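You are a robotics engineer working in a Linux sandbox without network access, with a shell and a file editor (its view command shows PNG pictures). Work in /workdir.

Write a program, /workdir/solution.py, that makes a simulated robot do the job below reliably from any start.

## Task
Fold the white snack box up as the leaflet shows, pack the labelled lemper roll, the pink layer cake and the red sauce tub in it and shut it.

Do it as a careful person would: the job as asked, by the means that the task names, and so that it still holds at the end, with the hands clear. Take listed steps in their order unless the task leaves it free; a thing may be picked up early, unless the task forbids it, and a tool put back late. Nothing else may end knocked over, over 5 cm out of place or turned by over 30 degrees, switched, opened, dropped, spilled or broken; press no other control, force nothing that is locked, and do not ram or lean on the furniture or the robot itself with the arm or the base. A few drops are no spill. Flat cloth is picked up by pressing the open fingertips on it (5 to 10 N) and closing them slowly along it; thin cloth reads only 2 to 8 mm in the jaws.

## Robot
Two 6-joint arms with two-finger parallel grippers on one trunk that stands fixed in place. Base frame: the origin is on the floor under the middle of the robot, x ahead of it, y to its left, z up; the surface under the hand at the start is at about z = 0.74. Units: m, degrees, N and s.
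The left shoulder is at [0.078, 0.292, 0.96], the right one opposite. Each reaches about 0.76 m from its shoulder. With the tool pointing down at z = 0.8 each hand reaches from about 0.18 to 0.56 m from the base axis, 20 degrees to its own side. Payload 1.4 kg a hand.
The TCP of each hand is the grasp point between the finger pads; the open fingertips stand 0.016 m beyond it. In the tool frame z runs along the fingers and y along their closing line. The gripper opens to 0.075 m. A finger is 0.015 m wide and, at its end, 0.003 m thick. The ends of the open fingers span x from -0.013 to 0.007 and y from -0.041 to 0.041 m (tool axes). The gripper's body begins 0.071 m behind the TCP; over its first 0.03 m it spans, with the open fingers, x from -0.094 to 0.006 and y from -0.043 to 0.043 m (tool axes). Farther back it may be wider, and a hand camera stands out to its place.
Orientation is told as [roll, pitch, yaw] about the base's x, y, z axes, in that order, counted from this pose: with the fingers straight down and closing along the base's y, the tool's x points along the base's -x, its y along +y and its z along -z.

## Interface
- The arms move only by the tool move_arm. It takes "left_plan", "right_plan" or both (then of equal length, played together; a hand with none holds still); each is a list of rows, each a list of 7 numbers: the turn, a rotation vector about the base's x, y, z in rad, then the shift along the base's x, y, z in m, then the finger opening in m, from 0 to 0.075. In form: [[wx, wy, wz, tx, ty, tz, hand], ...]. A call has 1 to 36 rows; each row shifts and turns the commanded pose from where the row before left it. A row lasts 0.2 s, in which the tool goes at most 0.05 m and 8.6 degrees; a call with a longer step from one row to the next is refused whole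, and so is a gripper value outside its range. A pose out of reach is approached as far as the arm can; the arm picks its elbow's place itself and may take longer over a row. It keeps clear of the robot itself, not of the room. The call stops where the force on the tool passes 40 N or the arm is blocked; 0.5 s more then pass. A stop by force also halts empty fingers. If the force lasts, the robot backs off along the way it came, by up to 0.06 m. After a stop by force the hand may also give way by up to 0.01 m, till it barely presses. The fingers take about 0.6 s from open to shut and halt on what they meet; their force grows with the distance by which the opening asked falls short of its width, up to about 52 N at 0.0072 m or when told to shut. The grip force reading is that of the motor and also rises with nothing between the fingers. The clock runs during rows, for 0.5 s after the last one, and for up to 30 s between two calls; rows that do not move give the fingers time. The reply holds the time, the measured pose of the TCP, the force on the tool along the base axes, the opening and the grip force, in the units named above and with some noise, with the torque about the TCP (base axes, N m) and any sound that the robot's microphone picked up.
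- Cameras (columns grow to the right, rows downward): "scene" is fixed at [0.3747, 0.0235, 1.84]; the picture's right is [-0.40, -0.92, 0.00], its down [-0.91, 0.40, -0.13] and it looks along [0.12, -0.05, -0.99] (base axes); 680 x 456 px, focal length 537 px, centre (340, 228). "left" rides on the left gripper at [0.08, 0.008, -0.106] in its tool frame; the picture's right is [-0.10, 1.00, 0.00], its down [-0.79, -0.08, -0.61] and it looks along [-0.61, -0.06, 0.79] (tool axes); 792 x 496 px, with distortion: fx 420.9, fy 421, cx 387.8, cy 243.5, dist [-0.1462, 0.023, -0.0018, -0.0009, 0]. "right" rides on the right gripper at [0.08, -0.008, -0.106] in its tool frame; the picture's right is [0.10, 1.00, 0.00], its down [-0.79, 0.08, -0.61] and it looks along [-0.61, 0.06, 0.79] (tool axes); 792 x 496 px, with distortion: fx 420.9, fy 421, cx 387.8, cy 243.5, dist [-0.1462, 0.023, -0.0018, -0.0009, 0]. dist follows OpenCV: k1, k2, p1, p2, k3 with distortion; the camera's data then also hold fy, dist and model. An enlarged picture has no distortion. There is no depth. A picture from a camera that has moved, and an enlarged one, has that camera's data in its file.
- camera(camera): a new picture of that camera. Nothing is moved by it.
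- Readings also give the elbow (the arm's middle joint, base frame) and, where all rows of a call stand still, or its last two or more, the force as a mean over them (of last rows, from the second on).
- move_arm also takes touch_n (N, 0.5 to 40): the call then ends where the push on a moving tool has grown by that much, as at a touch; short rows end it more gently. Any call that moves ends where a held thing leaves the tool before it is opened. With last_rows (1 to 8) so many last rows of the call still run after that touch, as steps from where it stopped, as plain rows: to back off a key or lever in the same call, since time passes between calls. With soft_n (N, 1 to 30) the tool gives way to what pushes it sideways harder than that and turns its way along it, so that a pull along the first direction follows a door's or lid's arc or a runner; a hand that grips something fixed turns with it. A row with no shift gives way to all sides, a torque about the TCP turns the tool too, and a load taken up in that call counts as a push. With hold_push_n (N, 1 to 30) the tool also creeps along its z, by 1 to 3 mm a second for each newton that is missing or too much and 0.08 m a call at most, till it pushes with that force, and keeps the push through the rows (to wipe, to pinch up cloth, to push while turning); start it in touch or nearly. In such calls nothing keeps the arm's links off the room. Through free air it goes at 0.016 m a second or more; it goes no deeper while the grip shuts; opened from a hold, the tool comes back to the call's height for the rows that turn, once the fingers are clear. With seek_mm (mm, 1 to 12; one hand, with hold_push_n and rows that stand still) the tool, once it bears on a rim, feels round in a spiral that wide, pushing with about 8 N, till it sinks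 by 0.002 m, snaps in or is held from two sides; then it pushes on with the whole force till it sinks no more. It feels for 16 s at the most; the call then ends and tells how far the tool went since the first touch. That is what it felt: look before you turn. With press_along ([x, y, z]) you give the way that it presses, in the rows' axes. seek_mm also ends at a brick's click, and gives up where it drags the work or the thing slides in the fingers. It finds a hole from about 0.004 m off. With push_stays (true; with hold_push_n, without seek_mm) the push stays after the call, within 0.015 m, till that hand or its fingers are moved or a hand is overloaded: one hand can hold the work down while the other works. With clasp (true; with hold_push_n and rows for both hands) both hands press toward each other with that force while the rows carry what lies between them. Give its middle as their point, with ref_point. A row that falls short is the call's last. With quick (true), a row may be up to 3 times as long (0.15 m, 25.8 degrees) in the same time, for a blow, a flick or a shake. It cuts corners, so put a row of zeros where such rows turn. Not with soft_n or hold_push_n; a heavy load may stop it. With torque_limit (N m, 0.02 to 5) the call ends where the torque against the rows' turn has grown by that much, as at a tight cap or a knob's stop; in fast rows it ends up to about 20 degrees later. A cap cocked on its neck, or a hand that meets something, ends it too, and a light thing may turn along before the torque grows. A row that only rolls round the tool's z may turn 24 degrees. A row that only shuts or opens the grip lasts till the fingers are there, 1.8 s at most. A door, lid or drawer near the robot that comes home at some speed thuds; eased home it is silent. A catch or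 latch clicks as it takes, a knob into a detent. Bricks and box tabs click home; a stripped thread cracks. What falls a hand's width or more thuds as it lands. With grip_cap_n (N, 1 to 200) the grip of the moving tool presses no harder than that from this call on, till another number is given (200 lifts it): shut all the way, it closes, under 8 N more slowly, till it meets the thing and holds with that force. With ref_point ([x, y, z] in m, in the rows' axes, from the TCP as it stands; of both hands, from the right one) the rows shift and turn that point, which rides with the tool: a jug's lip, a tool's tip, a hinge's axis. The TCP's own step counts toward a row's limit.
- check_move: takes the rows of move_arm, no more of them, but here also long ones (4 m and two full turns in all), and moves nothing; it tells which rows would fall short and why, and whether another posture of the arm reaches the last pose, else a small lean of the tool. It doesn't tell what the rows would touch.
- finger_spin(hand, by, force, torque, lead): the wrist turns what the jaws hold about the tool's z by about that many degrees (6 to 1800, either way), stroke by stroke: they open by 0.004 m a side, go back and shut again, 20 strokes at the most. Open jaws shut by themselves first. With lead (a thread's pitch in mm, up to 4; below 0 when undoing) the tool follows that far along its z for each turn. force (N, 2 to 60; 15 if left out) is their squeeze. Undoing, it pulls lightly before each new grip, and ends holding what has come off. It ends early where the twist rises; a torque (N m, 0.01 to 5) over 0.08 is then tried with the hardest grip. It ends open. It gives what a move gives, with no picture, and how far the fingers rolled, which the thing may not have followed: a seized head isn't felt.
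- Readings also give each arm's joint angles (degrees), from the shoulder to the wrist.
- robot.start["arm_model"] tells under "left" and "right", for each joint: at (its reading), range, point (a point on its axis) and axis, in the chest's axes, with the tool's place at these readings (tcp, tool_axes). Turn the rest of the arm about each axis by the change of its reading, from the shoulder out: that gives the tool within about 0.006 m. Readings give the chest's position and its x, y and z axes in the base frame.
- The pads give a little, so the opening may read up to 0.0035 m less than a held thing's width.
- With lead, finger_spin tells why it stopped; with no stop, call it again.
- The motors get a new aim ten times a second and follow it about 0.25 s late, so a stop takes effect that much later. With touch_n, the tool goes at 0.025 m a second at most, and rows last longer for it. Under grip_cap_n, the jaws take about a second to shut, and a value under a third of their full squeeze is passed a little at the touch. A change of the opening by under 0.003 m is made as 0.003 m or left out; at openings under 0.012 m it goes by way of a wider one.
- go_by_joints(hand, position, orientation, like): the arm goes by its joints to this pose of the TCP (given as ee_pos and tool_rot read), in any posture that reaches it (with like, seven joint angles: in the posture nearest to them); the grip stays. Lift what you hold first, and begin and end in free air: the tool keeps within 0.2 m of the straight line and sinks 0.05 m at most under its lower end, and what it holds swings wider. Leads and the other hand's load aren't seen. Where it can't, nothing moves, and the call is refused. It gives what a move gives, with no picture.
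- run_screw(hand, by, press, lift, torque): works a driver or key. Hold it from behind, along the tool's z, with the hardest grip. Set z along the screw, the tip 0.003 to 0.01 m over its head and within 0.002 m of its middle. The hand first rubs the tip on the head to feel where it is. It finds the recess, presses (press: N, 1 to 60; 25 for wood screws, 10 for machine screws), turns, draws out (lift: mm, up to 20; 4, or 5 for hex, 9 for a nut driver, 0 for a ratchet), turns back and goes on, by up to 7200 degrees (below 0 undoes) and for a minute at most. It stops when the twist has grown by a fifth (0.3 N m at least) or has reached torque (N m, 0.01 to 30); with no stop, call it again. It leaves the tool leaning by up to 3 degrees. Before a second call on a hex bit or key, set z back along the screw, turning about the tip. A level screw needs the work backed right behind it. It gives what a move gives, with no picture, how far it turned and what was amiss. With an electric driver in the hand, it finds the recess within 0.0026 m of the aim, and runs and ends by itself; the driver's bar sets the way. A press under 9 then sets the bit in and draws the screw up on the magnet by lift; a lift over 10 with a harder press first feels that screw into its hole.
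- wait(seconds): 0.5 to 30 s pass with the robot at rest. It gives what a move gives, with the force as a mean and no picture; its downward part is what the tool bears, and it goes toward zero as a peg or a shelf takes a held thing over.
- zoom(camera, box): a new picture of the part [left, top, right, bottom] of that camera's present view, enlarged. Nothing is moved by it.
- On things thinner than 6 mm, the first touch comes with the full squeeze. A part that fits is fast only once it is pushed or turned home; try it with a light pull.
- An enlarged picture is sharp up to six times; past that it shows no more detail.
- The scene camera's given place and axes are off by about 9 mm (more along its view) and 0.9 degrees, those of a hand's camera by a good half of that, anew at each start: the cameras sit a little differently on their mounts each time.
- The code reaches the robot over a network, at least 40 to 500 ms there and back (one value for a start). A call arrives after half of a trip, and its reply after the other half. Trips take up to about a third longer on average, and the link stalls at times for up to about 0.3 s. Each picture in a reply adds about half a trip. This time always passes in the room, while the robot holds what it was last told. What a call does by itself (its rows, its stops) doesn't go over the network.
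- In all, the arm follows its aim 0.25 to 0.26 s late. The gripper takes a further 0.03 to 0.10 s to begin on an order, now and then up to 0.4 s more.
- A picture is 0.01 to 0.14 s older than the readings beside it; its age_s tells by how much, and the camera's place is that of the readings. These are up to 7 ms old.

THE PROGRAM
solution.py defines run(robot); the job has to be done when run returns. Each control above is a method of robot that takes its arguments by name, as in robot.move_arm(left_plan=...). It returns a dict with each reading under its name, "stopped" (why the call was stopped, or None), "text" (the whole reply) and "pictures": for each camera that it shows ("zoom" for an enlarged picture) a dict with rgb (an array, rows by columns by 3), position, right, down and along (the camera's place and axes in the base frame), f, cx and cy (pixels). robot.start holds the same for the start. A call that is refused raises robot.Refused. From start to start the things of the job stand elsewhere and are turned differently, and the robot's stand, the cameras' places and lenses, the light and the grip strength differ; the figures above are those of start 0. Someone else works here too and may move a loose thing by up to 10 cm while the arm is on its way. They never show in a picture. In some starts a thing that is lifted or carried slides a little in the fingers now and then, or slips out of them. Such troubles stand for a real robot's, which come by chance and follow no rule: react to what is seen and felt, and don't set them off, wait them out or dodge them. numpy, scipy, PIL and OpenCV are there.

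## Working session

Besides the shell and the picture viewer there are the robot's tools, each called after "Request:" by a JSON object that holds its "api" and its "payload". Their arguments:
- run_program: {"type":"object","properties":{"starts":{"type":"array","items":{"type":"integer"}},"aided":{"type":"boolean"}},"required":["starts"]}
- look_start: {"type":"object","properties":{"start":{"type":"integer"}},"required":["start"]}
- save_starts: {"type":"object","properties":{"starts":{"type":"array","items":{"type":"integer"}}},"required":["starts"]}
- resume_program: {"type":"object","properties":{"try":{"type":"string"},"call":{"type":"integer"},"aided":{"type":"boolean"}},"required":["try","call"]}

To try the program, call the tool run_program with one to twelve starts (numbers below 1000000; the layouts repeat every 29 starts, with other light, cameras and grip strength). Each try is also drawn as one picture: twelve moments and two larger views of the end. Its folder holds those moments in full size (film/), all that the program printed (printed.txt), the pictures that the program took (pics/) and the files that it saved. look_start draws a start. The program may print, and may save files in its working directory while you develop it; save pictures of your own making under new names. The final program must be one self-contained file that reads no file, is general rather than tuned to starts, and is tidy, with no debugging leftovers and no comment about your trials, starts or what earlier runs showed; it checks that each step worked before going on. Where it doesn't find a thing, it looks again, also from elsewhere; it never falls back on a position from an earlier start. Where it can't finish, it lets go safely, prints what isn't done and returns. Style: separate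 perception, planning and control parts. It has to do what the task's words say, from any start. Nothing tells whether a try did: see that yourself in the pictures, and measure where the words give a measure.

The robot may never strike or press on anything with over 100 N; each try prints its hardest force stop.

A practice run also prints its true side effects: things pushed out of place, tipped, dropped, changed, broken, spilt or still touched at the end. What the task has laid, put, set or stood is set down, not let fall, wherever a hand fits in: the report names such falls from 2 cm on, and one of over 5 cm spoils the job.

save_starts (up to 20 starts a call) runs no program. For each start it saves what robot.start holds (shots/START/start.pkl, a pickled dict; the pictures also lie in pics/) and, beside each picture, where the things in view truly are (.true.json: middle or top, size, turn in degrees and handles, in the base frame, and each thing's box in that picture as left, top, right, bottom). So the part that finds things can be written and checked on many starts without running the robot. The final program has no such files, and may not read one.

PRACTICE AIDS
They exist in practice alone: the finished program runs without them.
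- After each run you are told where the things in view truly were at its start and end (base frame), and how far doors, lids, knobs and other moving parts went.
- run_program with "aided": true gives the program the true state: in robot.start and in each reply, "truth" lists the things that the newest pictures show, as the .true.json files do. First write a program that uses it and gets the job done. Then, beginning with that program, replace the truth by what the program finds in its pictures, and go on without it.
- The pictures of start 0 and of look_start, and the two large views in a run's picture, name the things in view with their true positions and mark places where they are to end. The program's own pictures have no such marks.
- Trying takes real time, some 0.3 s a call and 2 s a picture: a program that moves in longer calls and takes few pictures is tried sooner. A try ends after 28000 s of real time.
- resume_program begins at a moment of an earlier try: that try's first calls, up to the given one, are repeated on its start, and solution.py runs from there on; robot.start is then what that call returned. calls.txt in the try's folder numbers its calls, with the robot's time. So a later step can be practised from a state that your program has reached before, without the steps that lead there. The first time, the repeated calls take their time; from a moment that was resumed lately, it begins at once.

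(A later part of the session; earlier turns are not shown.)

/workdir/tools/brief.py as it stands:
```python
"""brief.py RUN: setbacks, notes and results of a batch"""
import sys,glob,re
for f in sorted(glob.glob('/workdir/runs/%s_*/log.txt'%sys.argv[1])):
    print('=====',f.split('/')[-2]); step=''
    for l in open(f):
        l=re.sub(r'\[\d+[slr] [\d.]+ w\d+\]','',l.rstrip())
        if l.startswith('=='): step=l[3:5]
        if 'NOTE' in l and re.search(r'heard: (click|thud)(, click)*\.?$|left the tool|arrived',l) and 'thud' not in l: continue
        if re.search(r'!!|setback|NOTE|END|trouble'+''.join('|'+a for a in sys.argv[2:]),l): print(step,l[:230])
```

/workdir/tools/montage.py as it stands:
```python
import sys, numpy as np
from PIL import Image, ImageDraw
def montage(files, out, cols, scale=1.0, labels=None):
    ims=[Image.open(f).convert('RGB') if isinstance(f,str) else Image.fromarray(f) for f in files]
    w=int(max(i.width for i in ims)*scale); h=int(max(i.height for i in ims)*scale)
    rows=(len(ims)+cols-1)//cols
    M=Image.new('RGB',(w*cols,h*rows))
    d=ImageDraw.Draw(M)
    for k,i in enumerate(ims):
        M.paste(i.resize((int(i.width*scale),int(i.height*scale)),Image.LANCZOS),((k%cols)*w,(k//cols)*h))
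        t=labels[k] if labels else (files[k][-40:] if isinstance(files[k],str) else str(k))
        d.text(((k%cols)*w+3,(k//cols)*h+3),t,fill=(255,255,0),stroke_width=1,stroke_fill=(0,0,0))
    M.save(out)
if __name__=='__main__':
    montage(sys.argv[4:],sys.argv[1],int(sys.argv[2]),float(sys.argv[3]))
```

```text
truly, at the start (base frame, m): white snack box middle [0.463, -0.175, 0.741], turned -132.0 degrees; labelled lemper roll middle [0.467, 0.205, 0.757], turned 39.0 degrees; white snack box inside top [0.465, -0.177, 0.743], turned -132.0 degrees; pink layer cake middle [0.49, 0.307, 0.751], turned 168.0 degrees; red sauce tub middle [0.527, -0.486, 0.753], turned 107.0 degrees; white snack box right front ear middle [0.312, -0.204, 0.741], turned to -0.0 degrees (shut 90.0, open 0.0); white snack box right outer wall middle [0.375, -0.272, 0.741], turned to 0.0 degrees (shut 90.0, open 0.0); white snack box right wall top middle [0.351, -0.299, 0.741], turned to 0.0 degrees (shut 90.0, open 0.0); white snack box right inner wall middle [0.328, -0.325, 0.741], turned to 0.0 degrees (shut 90.0, open 0.0); white snack box front wall middle [0.393, -0.112, 0.741], turned to 0.0 degrees (shut 90.0, open 0.0); white snack box right back ear middle [0.45, -0.328, 0.741], turned to 0.0 degrees (shut 90.0, open 0.0); white snack box back wall middle [0.533, -0.237, 0.741], turned to -0.0 degrees (shut 90.0, open 0.0); white snack box left front ear middle [0.475, -0.022, 0.741], turned to -0.0 degrees (shut 90.0, open 0.0); white snack box right lid wing middle [0.528, -0.382, 0.741], turned to 0.0 degrees (shut 90.0, open 0.0); white snack box left outer wall middle [0.55, -0.077, 0.741], turned to 0.0 degrees (shut 90.0, open 0.0); white snack box lid middle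 [0.601, -0.299, 0.741], turned to -0.0 degrees (shut 90.0, open 0.0)
truly, at the end (base frame, m): white snack box middle [0.442, 0.004, 0.741], turned -87.0 degrees; labelled lemper roll middle [0.439, 0.055, 0.76], turned 96.0 degrees; white snack box inside top [0.446, 0.004, 0.743], turned -87.0 degrees; pink layer cake middle [0.442, 0.007, 0.754], turned -80.0 degrees; red sauce tub middle [0.448, -0.043, 0.756], turned 113.0 degrees; white snack box right wall top middle [0.448, -0.091, 0.807], turned to 89.3 degrees (shut 90.0, open 0.0); white snack box right lid wing middle [0.513, -0.103, 0.867], turned to 1.4 degrees (shut 90.0, open 0.0); white snack box left wall top middle [0.437, 0.099, 0.807], turned to 89.3 degrees (shut 90.0, open 0.0); white snack box right outer wall middle [0.448, -0.094, 0.774], turned to 89.6 degrees (shut 90.0, open 0.0); white snack box left lid wing middle [0.5, 0.119, 0.867], turned to 1.3 degrees (shut 90.0, open 0.0); white snack box right inner wall middle [0.447, -0.087, 0.775], turned to 90.1 degrees (shut 90.0, open 0.0); white snack box left outer wall middle [0.437, 0.102, 0.774], turned to 89.6 degrees (shut 90.0, open 0.0); white snack box left inner wall middle [0.437, 0.095, 0.775], turned to 90.1 degrees (shut 90.0, open 0.0); white snack box left back ear middle [0.471, 0.101, 0.773], turned to 89.5 degrees (shut 90.0, open 0.0); white snack box front wall middle [0.381, 0.001, 0.774], turned to 89.3 degrees (shut 90.0, open 0.0)
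truly, parts that move: white snack box right front ear turns from 90 (shut) to 0 (open) degrees: -0 at the start, -0 to 91.6 on the way, 89.5 at the end; white snack box right outer wall turns from 90 (shut) to 0 (open) degrees: 0 at the start, 0 to 90.3 on the way, 89.6 at the end; white snack box right wall top turns from 90 (shut) to 0 (open) degrees: 0 at the start, -0.1 to 90.5 on the way, 89.3 at the end; white snack box right inner wall turns from 90 (shut) to 0 (open) degrees: 0 at the start, 0 to 111 on the way, 90.1 at the end; white snack box front wall turns from 90 (shut) to 0 (open) degrees: 0 at the start, -3.9 to 117.2 on the way, 89.3 at the end; white snack box right back ear turns from 90 (shut) to 0 (open) degrees: 0 at the start, -1.3 to 117.3 on the way, 89.5 at the end; white snack box back wall turns from 90 (shut) to 0 (open) degrees: -0 at the start, -0 to 138.8 on the way, 89.1 at the end; white snack box left front ear turns from 90 (shut) to 0 (open) degrees: -0 at the start, -0.1 to 91.2 on the way, 89.5 at the end
FAILED in 14 bend the tuck flap at call 270: Setback('the box is not where it was') | setbacks 4 | lid=-1.5? flap=0.7?

start 57: the program ran to its end; ended at 639 s after 292 calls; force stops 1, the hardest at 40 N; side effects: none; picture: runs/077_start57/film.png
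truly, at the start (base frame, m): white snack box middle [0.458, -0.008, 0.741], turned 179.0 degrees; labelled lemper roll middle [0.538, 0.311, 0.757], turned -80.0 degrees; white snack box inside top [0.458, -0.012, 0.743], turned 179.0 degrees; pink layer cake middle [0.326, 0.187, 0.751], turned 53.0 degrees; red sauce tub middle [0.518, -0.384, 0.753], turned -85.0 degrees; white snack box right front ear middle [0.338, 0.088, 0.741], turned to -0.0 degrees (shut 90.0, open 0.0); white snack box right back ear middle [0.334, -0.097, 0.741], turned to 0.0 degrees (shut 90.0, open 0.0); white snack box right lid wing middle [0.343, -0.192, 0.741], turned to 0.0 degrees (shut 90.0, open 0.0); white snack box right wall top middle [0.292, -0.004, 0.741], turned to 0.0 degrees (shut 90.0, open 0.0); white snack box right outer wall middle [0.327, -0.005, 0.741], turned to 0.0 degrees (shut 90.0, open 0.0); white snack box right inner wall middle [0.256, -0.003, 0.741], turned to 0.0 degrees (shut 90.0, open 0.0); white snack box front wall middle [0.461, 0.086, 0.741], turned to 0.0 degrees (shut 90.0, open 0.0); white snack box back wall middle [0.456, -0.102, 0.741], turned to -0.0 degrees (shut 90.0, open 0.0); white snack box lid middle [0.454, -0.194, 0.741], turned to -0.0 degrees (shut 90.0, open 0.0); white snack box tuck flap middle [0.452, -0.283, 0.741], turned to -0.0 degrees (shut 90.0, open 0.0); white snack box left lid wing middle [0.565, -0.197, 0.741], turned to 0.0 degrees (shut 90.0, open 0.0)
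truly, at the end (base frame, m): white snack box middle [0.423, 0.002, 0.741], turned -89.0 degrees; white snack box left wall top middle [0.421, 0.097, 0.807], turned to 87.4 degrees (shut 90.0, open 0.0); white snack box left front ear middle [0.387, 0.097, 0.773], turned to 89.5 degrees (shut 90.0, open 0.0); white snack box left outer wall middle [0.421, 0.101, 0.774], turned to 89.6 degrees (shut 90.0, open 0.0); white snack box right wall top middle [0.424, -0.093, 0.807], turned to 89.2 degrees (shut 90.0, open 0.0); white snack box right front ear middle [0.39, -0.093, 0.773], turned to 89.5 degrees (shut 90.0, open 0.0); white snack box left inner wall middle [0.421, 0.094, 0.775], turned to 91.9 degrees (shut 90.0, open 0.0); white snack box left lid wing middle [0.422, 0.089, 0.78], turned to 90.2 degrees (shut 90.0, open 0.0); white snack box right outer wall middle [0.424, -0.096, 0.774], turned to 89.6 degrees (shut 90.0, open 0.0); white snack box right inner wall middle [0.424, -0.089, 0.775], turned to 90.2 degrees (shut 90.0, open 0.0); white snack box right lid wing middle [0.424, -0.085, 0.78], turned to 89.8 degrees (shut 90.0, open 0.0); white snack box front wall middle [0.361, 0.001, 0.774], turned to 89.2 degrees (shut 90.0, open 0.0); white snack box tuck flap middle [0.364, 0.001, 0.773], turned to 88.6 degrees (shut 90.0, open 0.0); white snack box lid middle [0.423, 0.002, 0.804], turned to 91.0 degrees (shut 90.0, open 0.0)
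truly, parts that move: white snack box right front ear turns from 90 (shut) to 0 (open) degrees: -0 at the start, -0 to 90.9 on the way, 89.5 at the end; white snack box right back ear turns from 90 (shut) to 0 (open) degrees: 0 at the start, -1.5 to 115.5 on the way, 89.6 at the end; white snack box right lid wing turns from 90 (shut) to 0 (open) degrees: 0 at the start, 0 to 172 on the way, 89.8 at the end; white snack box right wall top turns from 90 (shut) to 0 (open) degrees: 0 at the start, -0.1 to 91.2 on the way, 89.2 at the end; white snack box right outer wall turns from 90 (shut) to 0 (open) degrees: 0 at the start, 0 to 90.3 on the way, 89.6 at the end; white snack box right inner wall turns from 90 (shut) to 0 (open) degrees: 0 at the start, -0.1 to 112.5 on the way, 90.2 at the end; white snack box front wall turns from 90 (shut) to 0 (open) degrees: 0 at the start, -3.7 to 117.2 on the way, 89.2 at the end; white snack box back wall turns from 90 (shut) to 0 (open) degrees: -0 at the start, -0 to 138.6 on the way, 91.2 at the end
ok | setbacks 2 | lid=91.0? flap=88.6?

start 30: the program ran to its end; ended at 674 s after 287 calls; force stops 0; side effects: none; picture: runs/077_start30/film.png
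truly, at the start (base frame, m): white snack box middle [0.511, -0.169, 0.741], turned -15.0 degrees; labelled lemper roll middle [0.362, 0.315, 0.757], turned 37.0 degrees; white snack box inside top [0.512, -0.165, 0.743], turned -15.0 degrees; pink layer cake middle [0.5, 0.241, 0.751], turned 10.0 degrees; red sauce tub middle [0.418, -0.35, 0.753], turned 137.0 degrees; white snack box left inner wall middle [0.316, -0.117, 0.741], turned to 0.0 degrees (shut 90.0, open 0.0); white snack box left wall top middle [0.35, -0.126, 0.741], turned to 0.0 degrees (shut 90.0, open 0.0); white snack box left outer wall middle [0.384, -0.135, 0.741], turned to 0.0 degrees (shut 90.0, open 0.0); white snack box left front ear middle [0.369, -0.227, 0.741], turned to -0.0 degrees (shut 90.0, open 0.0); white snack box left back ear middle [0.417, -0.048, 0.741], turned to 0.0 degrees (shut 90.0, open 0.0); white snack box left lid wing middle [0.452, 0.04, 0.741], turned to 0.0 degrees (shut 90.0, open 0.0); white snack box front wall middle [0.487, -0.26, 0.741], turned to 0.0 degrees (shut 90.0, open 0.0); white snack box back wall middle [0.535, -0.078, 0.741], turned to -0.0 degrees (shut 90.0, open 0.0); white snack box lid middle [0.559, 0.011, 0.741], turned to -0.0 degrees (shut 90.0, open 0.0); white snack box right outer wall middle [0.637, -0.203, 0.741], turned to 0.0 degrees (shut 90.0, open 0.0); white snack box right front ear middle [0.605, -0.29, 0.741], turned to -0.0 degrees (shut 90.0, open 0.0)
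truly, at the end (base frame, m): white snack box middle [0.438, -0.014, 0.741], turned -88.0 degrees; labelled lemper roll middle [0.359, 0.354, 0.757], turned 129.0 degrees; white snack box inside top [0.442, -0.014, 0.743], turned -88.0 degrees; pink layer cake middle [0.57, 0.318, 0.751], turned 92.0 degrees; red sauce tub middle [0.39, -0.408, 0.753], turned 31.0 degrees; white snack box left inner wall middle [0.431, 0.184, 0.764], turned to -0.8 degrees (shut 90.0, open 0.0); white snack box right inner wall middle [0.445, -0.216, 0.742], turned to -0.0 degrees (shut 90.0, open 0.0); white snack box left wall top middle [0.432, 0.152, 0.748], turned to 23.4 degrees (shut 90.0, open 0.0); white snack box right wall top middle [0.444, -0.181, 0.742], turned to 0.0 degrees (shut 90.0, open 0.0); white snack box right front ear middle [0.394, -0.111, 0.78], turned to 89.3 degrees (shut 90.0, open 0.0); white snack box left front ear middle [0.387, 0.085, 0.78], turned to 77.7 degrees (shut 90.0, open 0.0); white snack box left outer wall middle [0.433, 0.117, 0.744], turned to 4.4 degrees (shut 90.0, open 0.0); white snack box right outer wall middle [0.443, -0.145, 0.742], turned to 0.2 degrees (shut 90.0, open 0.0); white snack box left back ear middle [0.484, 0.1, 0.778], turned to 51.6 degrees (shut 90.0, open 0.0); white snack box left lid wing middle [0.532, 0.101, 0.862], turned to 1.3 degrees (shut 90.0, open 0.0); white snack box right back ear middle [0.486, -0.109, 0.779], turned to 86.8 degrees (shut 90.0, open 0.0)
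truly, parts that move: white snack box left inner wall turns from 90 (shut) to 0 (open) degrees: 0 at the start, -1.1 to 3.6 on the way, -0.8 at the end; white snack box left wall top turns from 90 (shut) to 0 (open) degrees: 0 at the start, -0.2 to 23.8 on the way, 23.4 at the end; white snack box left outer wall turns from 90 (shut) to 0 (open) degrees: 0 at the start, 0 to 5.8 on the way, 4.4 at the end; white snack box left front ear turns from 90 (shut) to 0 (open) degrees: -0 at the start, -0 to 98.8 on the way, 77.7 at the end; white snack box left back ear turns from 90 (shut) to 0 (open) degrees: 0 at the start, 0 to 115.7 on the way, 51.6 at the end; white snack box left lid wing turns from 90 (shut) to 0 (open) degrees: 0 at the start, 0 to 1.5 on the way, 1.3 at the end; white snack box front wall turns from 90 (shut) to 0 (open) degrees: 0 at the start, -3.6 to 117.2 on the way, 69.1 at the end; white snack box back wall turns from 90 (shut) to 0 (open) degrees: -0 at the start, -0 to 138.7 on the way, 72.9 at the end
FAILED in 8 roll the first side wall in at call 285: Setback('the tabs of a side wall did not click home') | setbacks 4 | lid=-0.3? flap=0.5?

start 32: the program ran to its end; ended at 744 s after 380 calls; force stops 0; side effects: none; picture: runs/077_start32/film.png
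truly, at the start (base frame, m): white snack box middle [0.321, -0.121, 0.741], turned -111.0 degrees; labelled lemper roll middle [0.46, 0.319, 0.757], turned -119.0 degrees; white snack box inside top [0.325, -0.122, 0.743], turned -111.0 degrees; pink layer cake middle [0.229, 0.192, 0.751], turned -141.0 degrees; red sauce tub middle [0.331, -0.39, 0.753], turned 122.0 degrees; white snack box back wall middle [0.409, -0.155, 0.741], turned to -0.0 degrees (shut 90.0, open 0.0); white snack box right back ear middle [0.363, -0.269, 0.741], turned to 0.0 degrees (shut 90.0, open 0.0); white snack box right outer wall middle [0.273, -0.243, 0.741], turned to 0.0 degrees (shut 90.0, open 0.0); white snack box right wall top middle [0.26, -0.276, 0.741], turned to 0.0 degrees (shut 90.0, open 0.0); white snack box left front ear middle [0.28, 0.027, 0.741], turned to -0.0 degrees (shut 90.0, open 0.0); white snack box lid middle [0.495, -0.189, 0.741], turned to -0.0 degrees (shut 90.0, open 0.0); white snack box right lid wing middle [0.455, -0.293, 0.741], turned to 0.0 degrees (shut 90.0, open 0.0); white snack box front wall middle [0.234, -0.087, 0.741], turned to 0.0 degrees (shut 90.0, open 0.0); white snack box right inner wall middle [0.247, -0.309, 0.741], turned to 0.0 degrees (shut 90.0, open 0.0); white snack box right front ear middle [0.19, -0.201, 0.741], turned to -0.0 degrees (shut 90.0, open 0.0); white snack box left wall top middle [0.382, 0.034, 0.741], turned to 0.0 degrees (shut 90.0, open 0.0)
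truly, at the end (base frame, m): white snack box middle [0.434, 0.009, 0.741], turned -86.0 degrees; white snack box left wall top middle [0.428, 0.104, 0.807], turned to 89.8 degrees (shut 90.0, open 0.0); white snack box left front ear middle [0.393, 0.102, 0.773], turned to 89.5 degrees (shut 90.0, open 0.0); white snack box right front ear middle [0.407, -0.088, 0.773], turned to 89.5 degrees (shut 90.0, open 0.0); white snack box right wall top middle [0.441, -0.086, 0.807], turned to 87.9 degrees (shut 90.0, open 0.0); white snack box left outer wall middle [0.428, 0.107, 0.774], turned to 89.6 degrees (shut 90.0, open 0.0); white snack box left inner wall middle [0.428, 0.1, 0.775], turned to 89.6 degrees (shut 90.0, open 0.0); white snack box left lid wing middle [0.429, 0.095, 0.78], turned to 91.4 degrees (shut 90.0, open 0.0); white snack box right outer wall middle [0.441, -0.089, 0.774], turned to 89.6 degrees (shut 90.0, open 0.0); white snack box right inner wall middle [0.441, -0.082, 0.775], turned to 91.5 degrees (shut 90.0, open 0.0); white snack box right lid wing middle [0.441, -0.077, 0.78], turned to 91.5 degrees (shut 90.0, open 0.0); white snack box front wall middle [0.373, 0.005, 0.774], turned to 89.2 degrees (shut 90.0, open 0.0); white snack box tuck flap middle [0.376, 0.005, 0.773], turned to 88.6 degrees (shut 90.0, open 0.0); white snack box lid middle [0.435, 0.009, 0.804], turned to 91.0 degrees (shut 90.0, open 0.0)
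truly, parts that move: white snack box back wall turns from 90 (shut) to 0 (open) degrees: -0 at the start, -0 to 139.2 on the way, 91.2 at the end; white snack box right back ear turns from 90 (shut) to 0 (open) degrees: 0 at the start, 0 to 118.4 on the way, 89.5 at the end; white snack box right outer wall turns from 90 (shut) to 0 (open) degrees: 0 at the start, 0 to 90.3 on the way, 89.6 at the end; white snack box right wall top turns from 90 (shut) to 0 (open) degrees: 0 at the start, -0.1 to 90.3 on the way, 87.9 at the end; white snack box left front ear turns from 90 (shut) to 0 (open) degrees: -0 at the start, -0 to 91.5 on the way, 89.5 at the end; white snack box lid turns from 90 (shut) to 0 (open) degrees: -0 at the start, -4.6 to 91.1 on the way, 91 at the end; white snack box right lid wing turns from 90 (shut) to 0 (open) degrees: 0 at the start, 0 to 172 on the way, 91.5 at the end; white snack box front wall turns from 90 (shut) to 0 (open) degrees: 0 at the start, -6.2 to 117.2 on the way, 89.2 at the end
ok | setbacks 16 | lid=91.0? flap=88.6

start 37: the program ran to its end; ended at 761 s after 343 calls; force stops 0; side effects: sb cake broken; picture: runs/077_start37/film.png
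truly, at the start (base frame, m): white snack box middle [0.346, -0.155, 0.741], turned -89.0 degrees; labelled lemper roll middle [0.389, 0.161, 0.757], turned 149.0 degrees; white snack box inside top [0.35, -0.155, 0.743], turned -89.0 degrees; pink layer cake middle [0.448, 0.078, 0.751], turned -124.0 degrees; red sauce tub middle [0.282, -0.449, 0.753], turned -166.0 degrees; white snack box left front ear middle [0.251, -0.035, 0.741], turned to -0.0 degrees (shut 90.0, open 0.0); white snack box left wall top middle [0.343, 0.012, 0.741], turned to 0.0 degrees (shut 90.0, open 0.0); white snack box left inner wall middle [0.342, 0.047, 0.741], turned to 0.0 degrees (shut 90.0, open 0.0); white snack box left outer wall middle [0.344, -0.024, 0.741], turned to 0.0 degrees (shut 90.0, open 0.0); white snack box right outer wall middle [0.349, -0.286, 0.741], turned to 0.0 degrees (shut 90.0, open 0.0); white snack box right front ear middle [0.256, -0.279, 0.741], turned to -0.0 degrees (shut 90.0, open 0.0); white snack box right wall top middle [0.35, -0.322, 0.741], turned to 0.0 degrees (shut 90.0, open 0.0); white snack box front wall middle [0.253, -0.157, 0.741], turned to 0.0 degrees (shut 90.0, open 0.0); white snack box left back ear middle [0.437, -0.031, 0.741], turned to 0.0 degrees (shut 90.0, open 0.0); white snack box right inner wall middle [0.35, -0.357, 0.741], turned to 0.0 degrees (shut 90.0, open 0.0); white snack box right back ear middle [0.441, -0.276, 0.741], turned to 0.0 degrees (shut 90.0, open 0.0)
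truly, at the end (base frame, m): white snack box middle [0.426, 0.007, 0.741], turned -87.0 degrees; white snack box left wall top middle [0.422, 0.102, 0.807], turned to 87.9 degrees (shut 90.0, open 0.0); white snack box left outer wall middle [0.421, 0.106, 0.774], turned to 89.6 degrees (shut 90.0, open 0.0); white snack box right wall top middle [0.431, -0.088, 0.807], turned to 88.3 degrees (shut 90.0, open 0.0); white snack box left inner wall middle [0.422, 0.099, 0.775], turned to 91.5 degrees (shut 90.0, open 0.0); white snack box left lid wing middle [0.422, 0.094, 0.78], turned to 91.1 degrees (shut 90.0, open 0.0); white snack box right outer wall middle [0.431, -0.091, 0.774], turned to 89.6 degrees (shut 90.0, open 0.0); white snack box right inner wall middle [0.431, -0.084, 0.775], turned to 91.1 degrees (shut 90.0, open 0.0); white snack box right lid wing middle [0.431, -0.079, 0.78], turned to 91.9 degrees (shut 90.0, open 0.0); white snack box front wall middle [0.365, 0.004, 0.774], turned to 89.2 degrees (shut 90.0, open 0.0); white snack box tuck flap middle [0.368, 0.004, 0.773], turned to 88.6 degrees (shut 90.0, open 0.0); white snack box lid middle [0.427, 0.007, 0.804], turned to 91.0 degrees (shut 90.0, open 0.0)
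truly, parts that move: white snack box left front ear turns from 90 (shut) to 0 (open) degrees: -0 at the start, -0 to 91.4 on the way, 89.5 at the end; white snack box left wall top turns from 90 (shut) to 0 (open) degrees: 0 at the start, 0 to 90.5 on the way, 87.9 at the end; white snack box left inner wall turns from 90 (shut) to 0 (open) degrees: 0 at the start, -0.1 to 119.2 on the way, 91.5 at the end; white snack box left outer wall turns from 90 (shut) to 0 (open) degrees: 0 at the start, 0 to 90.4 on the way, 89.6 at the end; white snack box right outer wall turns from 90 (shut) to 0 (open) degrees: 0 at the start, -1.9 to 90 on the way, 89.6 at the end; white snack box right front ear turns from 90 (shut) to 0 (open) degrees: -0 at the start, -0.8 to 91.6 on the way, 89.5 at the end; white snack box right wall top turns from 90 (shut) to 0 (open) degrees: 0 at the start, 0 to 91.2 on the way, 88.3 at the end; white snack box front wall turns from 90 (shut) to 0 (open) degrees: 0 at the start, -3.2 to 117.4 on the way, 89.2 at the end
ok | setbacks 0 | lid=91.0 flap=88.6

start 49: the program ran to its end; ended at 584 s after 284 calls; force stops 0; side effects: none; picture: runs/077_start49/film.png
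truly, at the start (base frame, m): white snack box middle [0.429, -0.056, 0.741], turned -113.0 degrees; labelled lemper roll middle [0.552, 0.339, 0.757], turned 153.0 degrees; white snack box inside top [0.433, -0.057, 0.743], turned -113.0 degrees; pink layer cake middle [0.463, 0.274, 0.751], turned 41.0 degrees; red sauce tub middle [0.489, -0.52, 0.753], turned -9.0 degrees; white snack box left front ear middle [0.392, 0.093, 0.741], turned to -0.0 degrees (shut 90.0, open 0.0); white snack box front wall middle [0.343, -0.019, 0.741], turned to 0.0 degrees (shut 90.0, open 0.0); white snack box right front ear middle [0.296, -0.132, 0.741], turned to -0.0 degrees (shut 90.0, open 0.0); white snack box right outer wall middle [0.378, -0.176, 0.741], turned to 0.0 degrees (shut 90.0, open 0.0); white snack box left outer wall middle [0.48, 0.065, 0.741], turned to 0.0 degrees (shut 90.0, open 0.0); white snack box right wall top middle [0.363, -0.209, 0.741], turned to 0.0 degrees (shut 90.0, open 0.0); white snack box left wall top middle [0.494, 0.098, 0.741], turned to 0.0 degrees (shut 90.0, open 0.0); white snack box right inner wall middle [0.35, -0.242, 0.741], turned to 0.0 degrees (shut 90.0, open 0.0); white snack box left inner wall middle [0.508, 0.13, 0.741], turned to 0.0 degrees (shut 90.0, open 0.0); white snack box right back ear middle [0.466, -0.205, 0.741], turned to 0.0 degrees (shut 90.0, open 0.0); white snack box back wall middle [0.516, -0.093, 0.741], turned to -0.0 degrees (shut 90.0, open 0.0)
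truly, at the end (base frame, m): white snack box middle [0.443, -0.003, 0.741], turned -88.0 degrees; labelled lemper roll middle [0.442, 0.049, 0.76], turned 94.0 degrees; white snack box inside top [0.447, -0.003, 0.743], turned -88.0 degrees; pink layer cake middle [0.448, 0.0, 0.754], turned 99.0 degrees; red sauce tub middle [0.444, -0.051, 0.756], turned 0.0 degrees; white snack box left wall top middle [0.44, 0.092, 0.807], turned to 88.3 degrees (shut 90.0, open 0.0); white snack box right front ear middle [0.412, -0.099, 0.773], turned to 89.5 degrees (shut 90.0, open 0.0); white snack box left lid wing middle [0.504, 0.11, 0.867], turned to 1.3 degrees (shut 90.0, open 0.0); white snack box right wall top middle [0.446, -0.098, 0.807], turned to 89.6 degrees (shut 90.0, open 0.0); white snack box left outer wall middle [0.44, 0.095, 0.774], turned to 89.6 degrees (shut 90.0, open 0.0); white snack box right lid wing middle [0.511, -0.112, 0.867], turned to 1.4 degrees (shut 90.0, open 0.0); white snack box right outer wall middle [0.446, -0.102, 0.774], turned to 89.6 degrees (shut 90.0, open 0.0); white snack box left inner wall middle [0.44, 0.088, 0.775], turned to 91.1 degrees (shut 90.0, open 0.0); white snack box right inner wall middle [0.446, -0.094, 0.775], turned to 89.8 degrees (shut 90.0, open 0.0); white snack box left back ear middle [0.475, 0.093, 0.773], turned to 89.5 degrees (shut 90.0, open 0.0); white snack box front wall middle [0.381, -0.005, 0.774], turned to 89.2 degrees (shut 90.0, open 0.0)
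truly, parts that move: white snack box left front ear turns from 90 (shut) to 0 (open) degrees: -0 at the start, -0.3 to 91.7 on the way, 89.5 at the end; white snack box front wall turns from 90 (shut) to 0 (open) degrees: 0 at the start, -4.6 to 116.9 on the way, 89.2 at the end; white snack box right front ear turns from 90 (shut) to 0 (open) degrees: -0 at the start, -0 to 91.4 on the way, 89.5 at the end; white snack box right outer wall turns from 90 (shut) to 0 (open) degrees: 0 at the start, 0 to 90.3 on the way, 89.6 at the end; white snack box left outer wall turns from 90 (shut) to 0 (open) degrees: 0 at the start, -1.7 to 90.4 on the way, 89.6 at the end; white snack box right wall top turns from 90 (shut) to 0 (open) degrees: 0 at the start, -0.1 to 90.7 on the way, 89.6 at the end; white snack box left wall top turns from 90 (shut) to 0 (open) degrees: 0 at the start, 0 to 94.5 on the way, 88.3 at the end; white snack box right inner wall turns from 90 (shut) to 0 (open) degrees: 0 at the start, -0.1 to 111.4 on the way, 89.8 at the end
FAILED in 14 bend the tuck flap at call 282: Setback('the box is not where it was') | setbacks 5 | lid=-1.4? flap=1.0?
```

```bash
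cd /workdir; python3 tools/brief.py 077 | cut -c1-200 | head -150
```

```text
===== 077_start30
8  !! roll_side_wall:2259 < <lambda>:2353
8  #188 setback: the tabs of a side wall did not click home l(-98,-33,61)F(-0,-2,-22)o13 r(50,-55,35)F(1,-1,-7)o2 box d(4,-6,-2) |
8  !! roll_side_wall:2259 < <lambda>:2353
8  #209 setback: the tabs of a side wall did not click home l(-104,-29,58)F(1,-5,-20)o13 r(58,-66,35)F(-0,-0,-9)o2 box d(11,-17,-1) |
8  !! roll_side_wall:2259 < <lambda>:2353
8  #245 setback: the tabs of a side wall did not click home l(-102,-32,58)F(0,-4,-20)o13 r(57,-61,35)F(-0,-0,-8)o2 box d(11,-13,-1) |
8  !! roll_side_wall:2259 < <lambda>:2353
8  #281 setback: the tabs of a side wall did not click home l(-95,-33,59)F(-1,-3,-21)o13 r(55,-61,36)F(-0,-1,-8)o2 box d(9,-13,-1) |
8  !! roll_side_wall:2259 < <lambda>:2353 Setback('the tabs of a side wall did not click home')
8  END FAILED in 8 roll the first side wall in at call 285: Setback('the tabs of a side wall did not click home') | front=69.1? back=72.9? fe+=89.3 be+=86.8 w+=1.2? fe-=77.7 be-=51.6 o-=4.4 r-=23.4 i-
===== 077_start32
1  !! pick:1978 < move:2016 < move_aside:2042 < park:2035
1  #40 setback: the layer cake is not where it was l(-253,-166,78)F(0,-0,0)o69 box d(-9,11,1) |
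1  !! pick:1978 < move:2016 < move_aside:2042 < park:2035
1  #45 setback: the layer cake is not where it was l(-253,-164,78)F(0,-0,0)o68 box d(-9,11,1) |
1  !! pick:1978 < move:2016 < move_aside:2042 < park:2035
1  #50 setback: the layer cake is not where it was l(-252,-164,79)F(0,-0,-0)o69 box d(-9,11,1) |
1  !! pick:1978 < move:2016 < move_aside:2042 < park:2035
1  #55 setback: the layer cake is not where it was l(-254,-165,77)F(0,0,0)o69 box d(-9,11,1) |
1  !! pick:1978 < move:2016 < move_aside:2042 < park:2035 < persist:1812 < make_room:2046 < lay_out:2090
1  #57 setback: the layer cake is not where it was box d(-9,11,1) |
1  !! pick:1978 < move:2016 < move_aside:2042 < park:2035
1  #63 setback: the layer cake is not where it was l(-254,-166,78)F(0,-0,0)o69 box d(-9,11,1) |
1  !! pick:1978 < move:2016 < move_aside:2042 < park:2035
1  #68 setback: the layer cake is not where it was l(-254,-167,76)F(1,1,1)o68 box d(-9,11,1) |
1  !! pick:1978 < move:2016 < move_aside:2042 < park:2035
1  #73 setback: the layer cake is not where it was l(-254,-165,77)F(0,-0,0)o68 box d(-9,11,1) |
1  !! pick:1978 < move:2016 < move_aside:2042 < park:2035
1  #78 setback: the layer cake is not where it was l(-255,-166,77)F(1,0,1)o69 box d(-9,11,1) |
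1  !! pick:1978 < move:2016 < move_aside:2042 < park:2035 < persist:1812 < make_room:2046 < lay_out:2090
1  #80 setback: the layer cake is not where it was box d(-9,11,1) |
1  !! pick:1978 < move:2016 < move_aside:2042 < park:2035
1  #86 setback: the layer cake is not where it was l(-253,-166,77)F(0,0,1)o69 box d(-9,10,1) |
1  !! pick:1978 < move:2016 < move_aside:2042 < park:2035
1  #91 setback: the layer cake is not where it was l(-255,-166,76)F(1,0,1)o69 box d(-9,10,1) |
1  !! pick:1978 < move:2016 < move_aside:2042 < park:2035
1  #96 setback: the layer cake is not where it was l(-254,-164,77)F(0,-0,0)o69 box d(-9,10,1) |
1  !! pick:1978 < move:2016 < move_aside:2042 < park:2035
1  #101 setback: the layer cake is not where it was l(-256,-165,77)F(1,0,1)o69 box d(-9,10,1) |
1  !! pick:1978 < move:2016 < move_aside:2042 < park:2035 < persist:1812 < make_room:2046 < lay_out:2090
1  #103 setback: the layer cake is not where it was box d(-9,10,1) |
1  !! pick:1978 < move:2016 < move_aside:2042 < park:2035
1  #109 setback: the layer cake is not where it was l(-254,-167,76)F(1,0,1)o68 box d(-9,10,1) |
17 END ok | front=89.2 back=91.2? lid=91.0? flap=88.6 fe+=89.5 be+=89.5? o+=89.6 r+=87.9 i+=91.5 w+=91.5 fe-=89.5 be-=89.6 o-=89.6 r-=89.8 i-=89.6 w-=91.4
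===== 077_start37
17 END ok | front=89.2 back=91.2? lid=91.0 flap=88.6 fe+=89.5? be+=89.6? o+=89.6 r+=88.3 i+=91.1 w+=91.9 fe-=89.5 be-=89.6 o-=89.6 r-=87.9 i-=91.5 w-=91.1
===== 077_start49
1  !! pick:1978 < move:2016 < move_aside:2042 < park:2035
1  #28 setback: the lemper roll is not where it was box d(0,1,-0) |
14 [61s 0.40 w193 REJECTED]!! confirm_box:1916 < take:1852 < take_box:2164 < hold_box:2185 < fold_flap:2269 < <lambda>:2356
14 #262 setback: the box is not where it was l(-94,-55,99)F(-0,-1,1)o29 box d(1,-1,-0) |
14 [64s 0.41 w191 REJECTED]!! confirm_box:1916 < take:1852 < take_box:2164 < hold_box:2185 < fold_flap:2269 < <lambda>:2356
14 #268 setback: the box is not where it was l(-95,-54,98)F(-0,-3,2)o30 box d(1,-0,-0) |
14 [67s 0.41 w193 REJECTED]!! confirm_box:1916 < take:1852 < take_box:2164 < hold_box:2185 < fold_flap:2269 < <lambda>:2356
14 #274 setback: the box is not where it was l(-95,-56,97)F(-0,-2,1)o30 box d(1,-0,-0) |
14 [70s 0.41 w192 REJECTED]!! confirm_box:1916 < take:1852 < take_box:2164 < hold_box:2185 < fold_flap:2269 < <lambda>:2356
14 #280 setback: the box is not where it was l(-94,-55,98)F(-0,-1,1)o30 box d(1,-0,-0) |
14 !! confirm_box:1916 < take:1852 < take_box:2164 < hold_box:2185 < fold_flap:2269 < <lambda>:2356 Setback('the box is not where it was')
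14 END FAILED in 14 bend the tuck flap at call 282: Setback('the box is not where it was') | front=89.2 back=89.1? lid=-1.4? flap=1.0? fe+=89.5 be+=89.5? o+=89.6 r+=89.6 i+=89.8 w+=1.4 fe-=89.5? be-=8
===== 077_start51
15 !! command_for:1604 < swing:1629 < travel:1829 < fold_wing:2283 < <lambda>:2356
15 #275 setback: a pose is out of reach of the right hand l(-89,-10,54)F(-1,-2,-8)o9 r(87,-23,220)F(3,-4,1)o30 box d(15,-5,-2) |
17 END ok | front=89.2 back=91.2? lid=91.1? flap=88.6 fe+=89.5 be+=89.6? o+=89.6 r+=89.2 i+=90.1 w+=90.8 fe-=89.5 be-=89.6 o-=89.6 r-=87.8 i-=91.6 w-=91.5
===== 077_start52
9    NOTE 203 stopped in row 1 (right hand): the force on the tool passed its limit at 40 N (the readings are from after the stop); the commanded pose is now the measured one
11 #223 trouble roll at [419 162] err(153,185,4) z4 tilt6 open [28.5, 74.5]
11 !! check_grip:1992 < carry:1997 < move:2019 < pack:2061 < <lambda>:2355
11 #223 setback: the lemper roll is not in the fingers l(-166,-26,32)F(0,-1,2)o28 box d(-0,-6,-0) |
11 !! check_grip:1992 < pick:1984 < move:2016 < pack:2061 < <lambda>:2355
11 #235 setback: the lemper roll is not in the fingers l(-170,-27,18)F(0,1,-2)o28 box d(-0,-6,0) |
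11 !! check_grip:1992 < pick:1984 < move:2016 < pack:2061 < <lambda>:2355
11 #246 setback: the lemper roll is not in the fingers l(-170,-25,22)F(0,0,-1)o27 box d(-0,-6,-0) |
11 !! check_grip:1992 < pick:1984 < move:2016 < pack:2061 < <lambda>:2355
11 #257 setback: the lemper roll is not in the fingers l(-171,-25,20)F(-0,-0,0)o27 box d(-0,-6,-0) |
11 !! check_grip:1992 < pick:1984 < move:2016 < pack:2061 < <lambda>:2355 Setback('the lemper roll is not in the fingers')
11 END FAILED in 11 pack the lemper roll at call 259: Setback('the lemper roll is not in the fingers') | front=89.2? back=89.2? flap=1.3? fe+=89.5 be+=89.5 o+=89.6 r+=88.8 i+=90.5 w+=1.2 fe-=89.5 be-=
===== 077_start53
1  !! move_aside:2041 < park:2035
1  #39 setback: the layer cake cannot be moved aside r(105,-226,190)F(-0,0,-0)o75 box d(-11,6,2) |
1  !! move_aside:2041 < park:2035
1  #40 setback: the layer cake cannot be moved aside r(105,-226,190)F(-0,0,-0)o75 box d(-11,6,2) |
1  !! move_aside:2041 < park:2035
1  #41 setback: the layer cake cannot be moved aside r(105,-226,190)F(-0,0,-0)o75 box d(-11,6,2) |
1  !! move_aside:2041 < park:2035
1  #42 setback: the layer cake cannot be moved aside r(105,-226,190)F(-0,0,-0)o75 box d(-11,6,2) |
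1  !! move_aside:2041 < park:2035 < persist:1812 < make_room:2046 < lay_out:2090
1  #42 setback: the layer cake cannot be moved aside r(105,-226,190)F(-0,0,-0)o75 box d(-11,6,2) |
1  !! move_aside:2041 < park:2035
1  #61 setback: the layer cake cannot be moved aside r(105,-226,191)F(-0,0,-0)o75 box d(-11,6,2) |
1  !! move_aside:2041 < park:2035
1  #62 setback: the layer cake cannot be moved aside r(105,-226,191)F(-0,0,-0)o75 box d(-11,6,2) |
1  !! move_aside:2041 < park:2035
1  #63 setback: the layer cake cannot be moved aside r(105,-226,191)F(-0,0,-0)o75 box d(-11,6,2) |
1  !! move_aside:2041 < park:2035
1  #64 setback: the layer cake cannot be moved aside r(105,-226,191)F(-0,0,-0)o75 box d(-11,6,2) |
1  !! move_aside:2041 < park:2035 < persist:1812 < make_room:2046 < lay_out:2090
1  #64 setback: the layer cake cannot be moved aside r(105,-226,191)F(-0,0,-0)o75 box d(-11,6,2) |
1  !! move_aside:2041 < park:2035
1  #83 setback: the layer cake cannot be moved aside r(105,-226,191)F(-0,0,-0)o75 box d(-11,6,2) |
1  !! move_aside:2041 < park:2035
1  #84 setback: the layer cake cannot be moved aside r(105,-226,191)F(-0,0,-0)o75 box d(-11,6,2) |
1  !! move_aside:2041 < park:2035
1  #85 setback: the layer cake cannot be moved aside r(105,-226,191)F(-0,0,-0)o75 box d(-11,6,2) |
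1  !! move_aside:2041 < park:2035
1  #86 setback: the layer cake cannot be moved aside r(105,-226,191)F(-0,0,-0)o75 box d(-11,6,2) |
1  !! move_aside:2041 < park:2035 < persist:1812 < make_room:2046 < lay_out:2090
1  #86 setback: the layer cake cannot be moved aside r(105,-226,191)F(-0,0,-0)o75 box d(-11,6,2) |
1  !! move_aside:2041 < park:2035
1  #105 setback: the layer cake cannot be moved aside r(105,-226,191)F(-0,0,-1)o75 box d(-11,6,2) |
1  !! move_aside:2041 < park:2035
1  #106 setback: the layer cake cannot be moved aside r(105,-226,191)F(-0,0,-1)o75 box d(-11,6,2) |
1  !! move_aside:2041 < park:2035
1  #107 setback: the layer cake cannot be moved aside r(105,-226,191)F(-0,0,-1)o75 box d(-11,6,2) |
1  !! move_aside:2041 < park:2035
1  #108 setback: the layer cake cannot be moved aside r(105,-226,191)F(-0,0,-1)o75 box d(-11,6,2) |
1  !! move_aside:2041 < park:2035 < persist:1812 < make_room:2046 < lay_out:2090
1  #108 setback: the layer cake cannot be moved aside r(105,-226,191)F(-0,0,-1)o75 box d(-11,6,2) |
1  !! move_aside:2041 < park:2035 < persist:1812 < make_room:2046 < lay_out:2090 Setback('the layer cake cannot be moved aside')
1  END FAILED in 1 lay the blank out at call 108: Setback('the layer cake cannot be moved aside') |
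===== 077_start54
8    NOTE 177 stopped in row 1 (right hand): the force on the tool passed its limit at 40 N (the readings are from after the stop); the commanded pose is now the measured one
9    NOTE 196 stopped in row 1 (left hand): the force on the tool passed its limit at 40 N (the readings are from after the stop); the commanded pose is now the measured one
14 [58s 0.42 w198 REJECTED]!! confirm_box:1916 < take:1852 < take_box:2164 < hold_box:2185 < fold_flap:2269 < <lambda>:2356
14 #258 setback: the box is not where it was l(-94,-58,97)F(-0,-0,0)o29 box d(6,-4,-1) |
15 !! check_bend:1923 < fold_wing:2290 < <lambda>:2356
15 #282 setback: a panel has sprung back to 25 degrees l(-88,-14,51)F(-1,-0,-10)o9 r(139,23,143)F(1,0,1)o65 box d(11,-15,-6) |
17 END ok | front=89.2 back=91.2? lid=91.0? flap=88.6? fe+=89.5 be+=89.5? o+=89.6 r+=88.7 i+=90.6 w+=93.1 fe-=89.5 be-=89.6 o-=89.6 r-=86.5 i-=92.9 w-=93.3
===== 077_start55
17 END ok | front=89.2 back=91.2? lid=91.0? flap=88.6? fe+=89.5 be+=89.5? o+=89.6 r+=86.5 i+=92.9 w+=89.9 fe-=89.5 be-=89.6 o-=89.6 r-=87.6 i-=91.7 w-=92.4
===== 077_start56
14 [61s 0.39 w228 REJECTED]!! confirm_box:1916 < take:1852 < take_box:2164 < hold_box:2185 < fold_flap:2269 < <lambda>:2356
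14 #250 setback: the box is not where it was l(-95,-59,97)F(0,1,-1)o30 box d(-8,-2,1) |
14 [64s 0.37 w227 REJECTED]!! confirm_box:1916 < take:1852 < take_box:2164 < hold_box:2185 < fold_flap:2269 < <lambda>:2356
14 #256 setback: the box is not where it was l(-94,-56,101)F(0,1,-1)o29 box d(-8,-2,1) |
14 [67s 0.38 w228 REJECTED]!! confirm_box:1916 < take:1852 < take_box:2164 < hold_box:2185 < fold_flap:2269 < <lambda>:2356
14 #262 setback: the box is not where it was l(-93,-58,99)F(0,2,-2)o30 box d(-8,-2,1) |
14 [70s 0.39 w228 REJECTED]!! confirm_box:1916 < take:1852 < take_box:2164 < hold_box:2185 < fold_flap:2269 < <lambda>:2356
14 #268 setback: the box is not where it was l(-93,-55,100)F(0,-0,-0)o30 box d(-8,-2,2) |
14 !! confirm_box:1916 < take:1852 < take_box:2164 < hold_box:2185 < fold_flap:2269 < <lambda>:2356 Setback('the box is not where it was')
14 END FAILED in 14 bend the tuck flap at call 270: Setback('the box is not where it was') | front=89.3 back=89.1? lid=-1.5? fe+=89.5? be+=89.5? o+=89.6 r+=89.3 i+=90.1 w+=1.4 fe-=89.5? be-=89.5? o-=8
===== 077_start57
9    NOTE 171 stopped in row 2 (left hand): the force on the tool passed its limit at 40 N (the readings are from after the stop); the commanded pose is now the measured one
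14 [50s 0.39 w200 REJECTED]!! confirm_box:1916 < take:1852 < take_box:2164 < hold_box:2185 < fold_flap:2269 < <lambda>:2356
14 #233 setback: the box is not where it was l(-94,-59,99)F(0,3,-3)o29 box d(4,-1,-0) |
14 [53s 0.40 w201 REJECTED]!! confirm_box:1916 < take:1852 < take_box:2164 < hold_box:2185 < fold_flap:2269 < <lambda>:2356
14 #239 setback: the box is not where it was l(-99,-59,95)F(0,-0,-0)o30 box d(4,-1,-0) |
17 END ok | front=89.2 back=91.2? lid=91.0? flap=88.6? fe+=89.5 be+=89.6? o+=89.6 r+=89.2 i+=90.2 w+=89.8 fe-=89.5 be-=89.6 o-=89.6 r-=87.4 i-=91.9 w-=90.2
```

```bash
cd /workdir; rm -f view/a.png; python3 tools/montage.py view/a.png 2 0.8 runs/077_start56/fit61.jpg runs/077_start49/fit61.jpg runs/077_start56/fit60.jpg runs/077_start57/fit50.jpg; sed -n '/== 11/,/== 12/p' runs/077_start52/log.txt | cut -c1-220 | head -30; grep -n "roll\|cake" runs/077_start52/log.txt | head -20 | cut -c1-200
```

```text
== 11 pack the lemper roll
[53s 0.75 w230]#214 looked box d(-0,-6,-0) | r+=88.8 r-=89.6
#215 snacks [0.77] roll at [563 348] err(8,-3,3) z0 tilt0 open [75.0, 74.5]
#217 seen 0.82 open [75.0, 74.5]
#219 seen 0.85 roll at [563 348] err(7,-2,-2) z0 tilt0 open [75.0, 74.5]
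#222 gripped roll at [563 347] err(9,0,-0) z0 tilt1 open [33.4, 74.5]
#223 trouble roll at [419 162] err(153,185,4) z4 tilt6 open [28.5, 74.5]
!! check_grip:1992 < carry:1997 < move:2019 < pack:2061 < <lambda>:2355
#223 setback: the lemper roll is not in the fingers l(-166,-26,32)F(0,-1,2)o28 box d(-0,-6,-0) | 
Trying again, for the lemper roll is not in the fingers.
[54s 0.76 w228]#226 looked box d(-0,-6,0) | 
#228 snacks [0.63] roll at [419 164] err(7,-4,-1) z0 tilt0 open [74.5, 74.5]
#230 seen 0.76 open [74.5, 74.5]
#232 seen 0.77 roll at [419 164] err(6,-3,-1) z0 tilt0 open [74.5, 74.5]
#235 gripped roll at [419 163] err(9,-1,-0) z0 tilt0 open [28.3, 74.5]
!! check_grip:1992 < pick:1984 < move:2016 < pack:2061 < <lambda>:2355
#235 setback: the lemper roll is not in the fingers l(-170,-27,18)F(0,1,-2)o28 box d(-0,-6,0) | 
Trying again, for the lemper roll is not in the fingers.
[55s 0.75 w227]#238 looked box d(-0,-6,-0) | 
#239 snacks [0.65] roll at [419 163] err(7,-3,-0) z0 tilt0 open [75.0, 74.5]
#241 seen 0.75 open [75.0, 74.5]
#243 seen 0.76 roll at [419 163] err(8,-1,3) z0 tilt0 open [75.0, 74.5]
#246 gripped roll at [420 163] err(7,-0,-0) z1 tilt6 open [26.7, 74.5]
!! check_grip:1992 < pick:1984 < move:2016 < pack:2061 < <lambda>:2355
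#246 setback: the lemper roll is not in the fingers l(-170,-25,22)F(0,0,-1)o27 box d(-0,-6,-0) | 
Trying again, for the lemper roll is not in the fingers.
[56s 0.75 w226]#249 looked box d(-0,-6,-0) | 
#250 snacks [0.59] roll at [420 165] err(7,-4,-0) z0 tilt0 open [74.5, 74.5]
#252 seen 0.68 open [74.5, 74.5]
#254 seen 0.68 roll at [420 165] err(8,-2,-2) z0 tilt0 open [74.5, 74.5]
2:[1s 0.85 w189][2s 0.87 w394][3l 0.86 w283][4l 0.86 w288][5l 0.85 w294][6r 0.86 w287][7r 0.86 w283][8r 0.86 w277]#23 snacks [0.72, 0.83, 0.93] roll at [455 276] err(10,-2,4) z0 tilt0 cake at [618 223
6:[9s 0.85 w189][10s 0.87 w396]#26 snacks [0.76] roll at [455 276] err(9,-3,1) z0 tilt0 open [75.0, 75.0]
8:#30 seen 0.84 roll at [455 276] err(8,-1,-0) z0 tilt0 open [75.0, 75.0]
9:#33 gripped roll at [455 275] err(9,1,-0) z0 tilt0 open [31.5, 75.0]
10:#35 set down roll at [561 347] err(-97,-71,1) z0 tilt0 open [31.5, 75.0]
11:#38 snacks [0.83] roll at [563 348] err(9,0,-1) z0 tilt0 cake at [618 223] err(8,-2,-0) z0 tilt0 open [75.0, 75.0]
13:#42 seen 0.73 cake at [618 223] err(9,1,-0) z0 tilt0 open [69.0, 75.0]
14:#45 gripped cake at [619 223] err(8,-1,-0) z0 tilt0 open [28.1, 75.0]
15:#47 set down cake at [565 443] err(62,-221,-74) z0 tilt1 open [28.1, 75.0]
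16:#50 snacks [0.93] cake at [565 444] err(7,0,1) z0 tilt0  tub at [ 487 -347] err(6,0,0) z0 tilt0 open [75.0, 75.0]
28:#91 snacks [0.77] roll at [563 348] err(9,-4,3) z0 tilt0  tub at [ 488 -415] err(4,-5,0) z0 tilt0 open [74.7, 75.0]
29:#92 snacks [0.81] cake at [565 444] err(10,-3,-0) z0 tilt0 open [74.7, 75.0]
69:== 8 roll the first side wall in
80:== 9 roll the second side wall in
94:== 11 pack the lemper roll
96:#215 snacks [0.77] roll at [563 348] err(8,-3,3) z0 tilt0 open [75.0, 74.5]
98:#219 seen 0.85 roll at [563 348] err(7,-2,-2) z0 tilt0 open [75.0, 74.5]
99:#222 gripped roll at [563 347] err(9,0,-0) z0 tilt1 open [33.4, 74.5]
100:#223 trouble roll at [419 162] err(153,185,4) z4 tilt6 open [28.5, 74.5]
102:#223 setback: the lemper roll is not in the fingers l(-166,-26,32)F(0,-1,2)o28 box d(-0,-6,-0) | 
```

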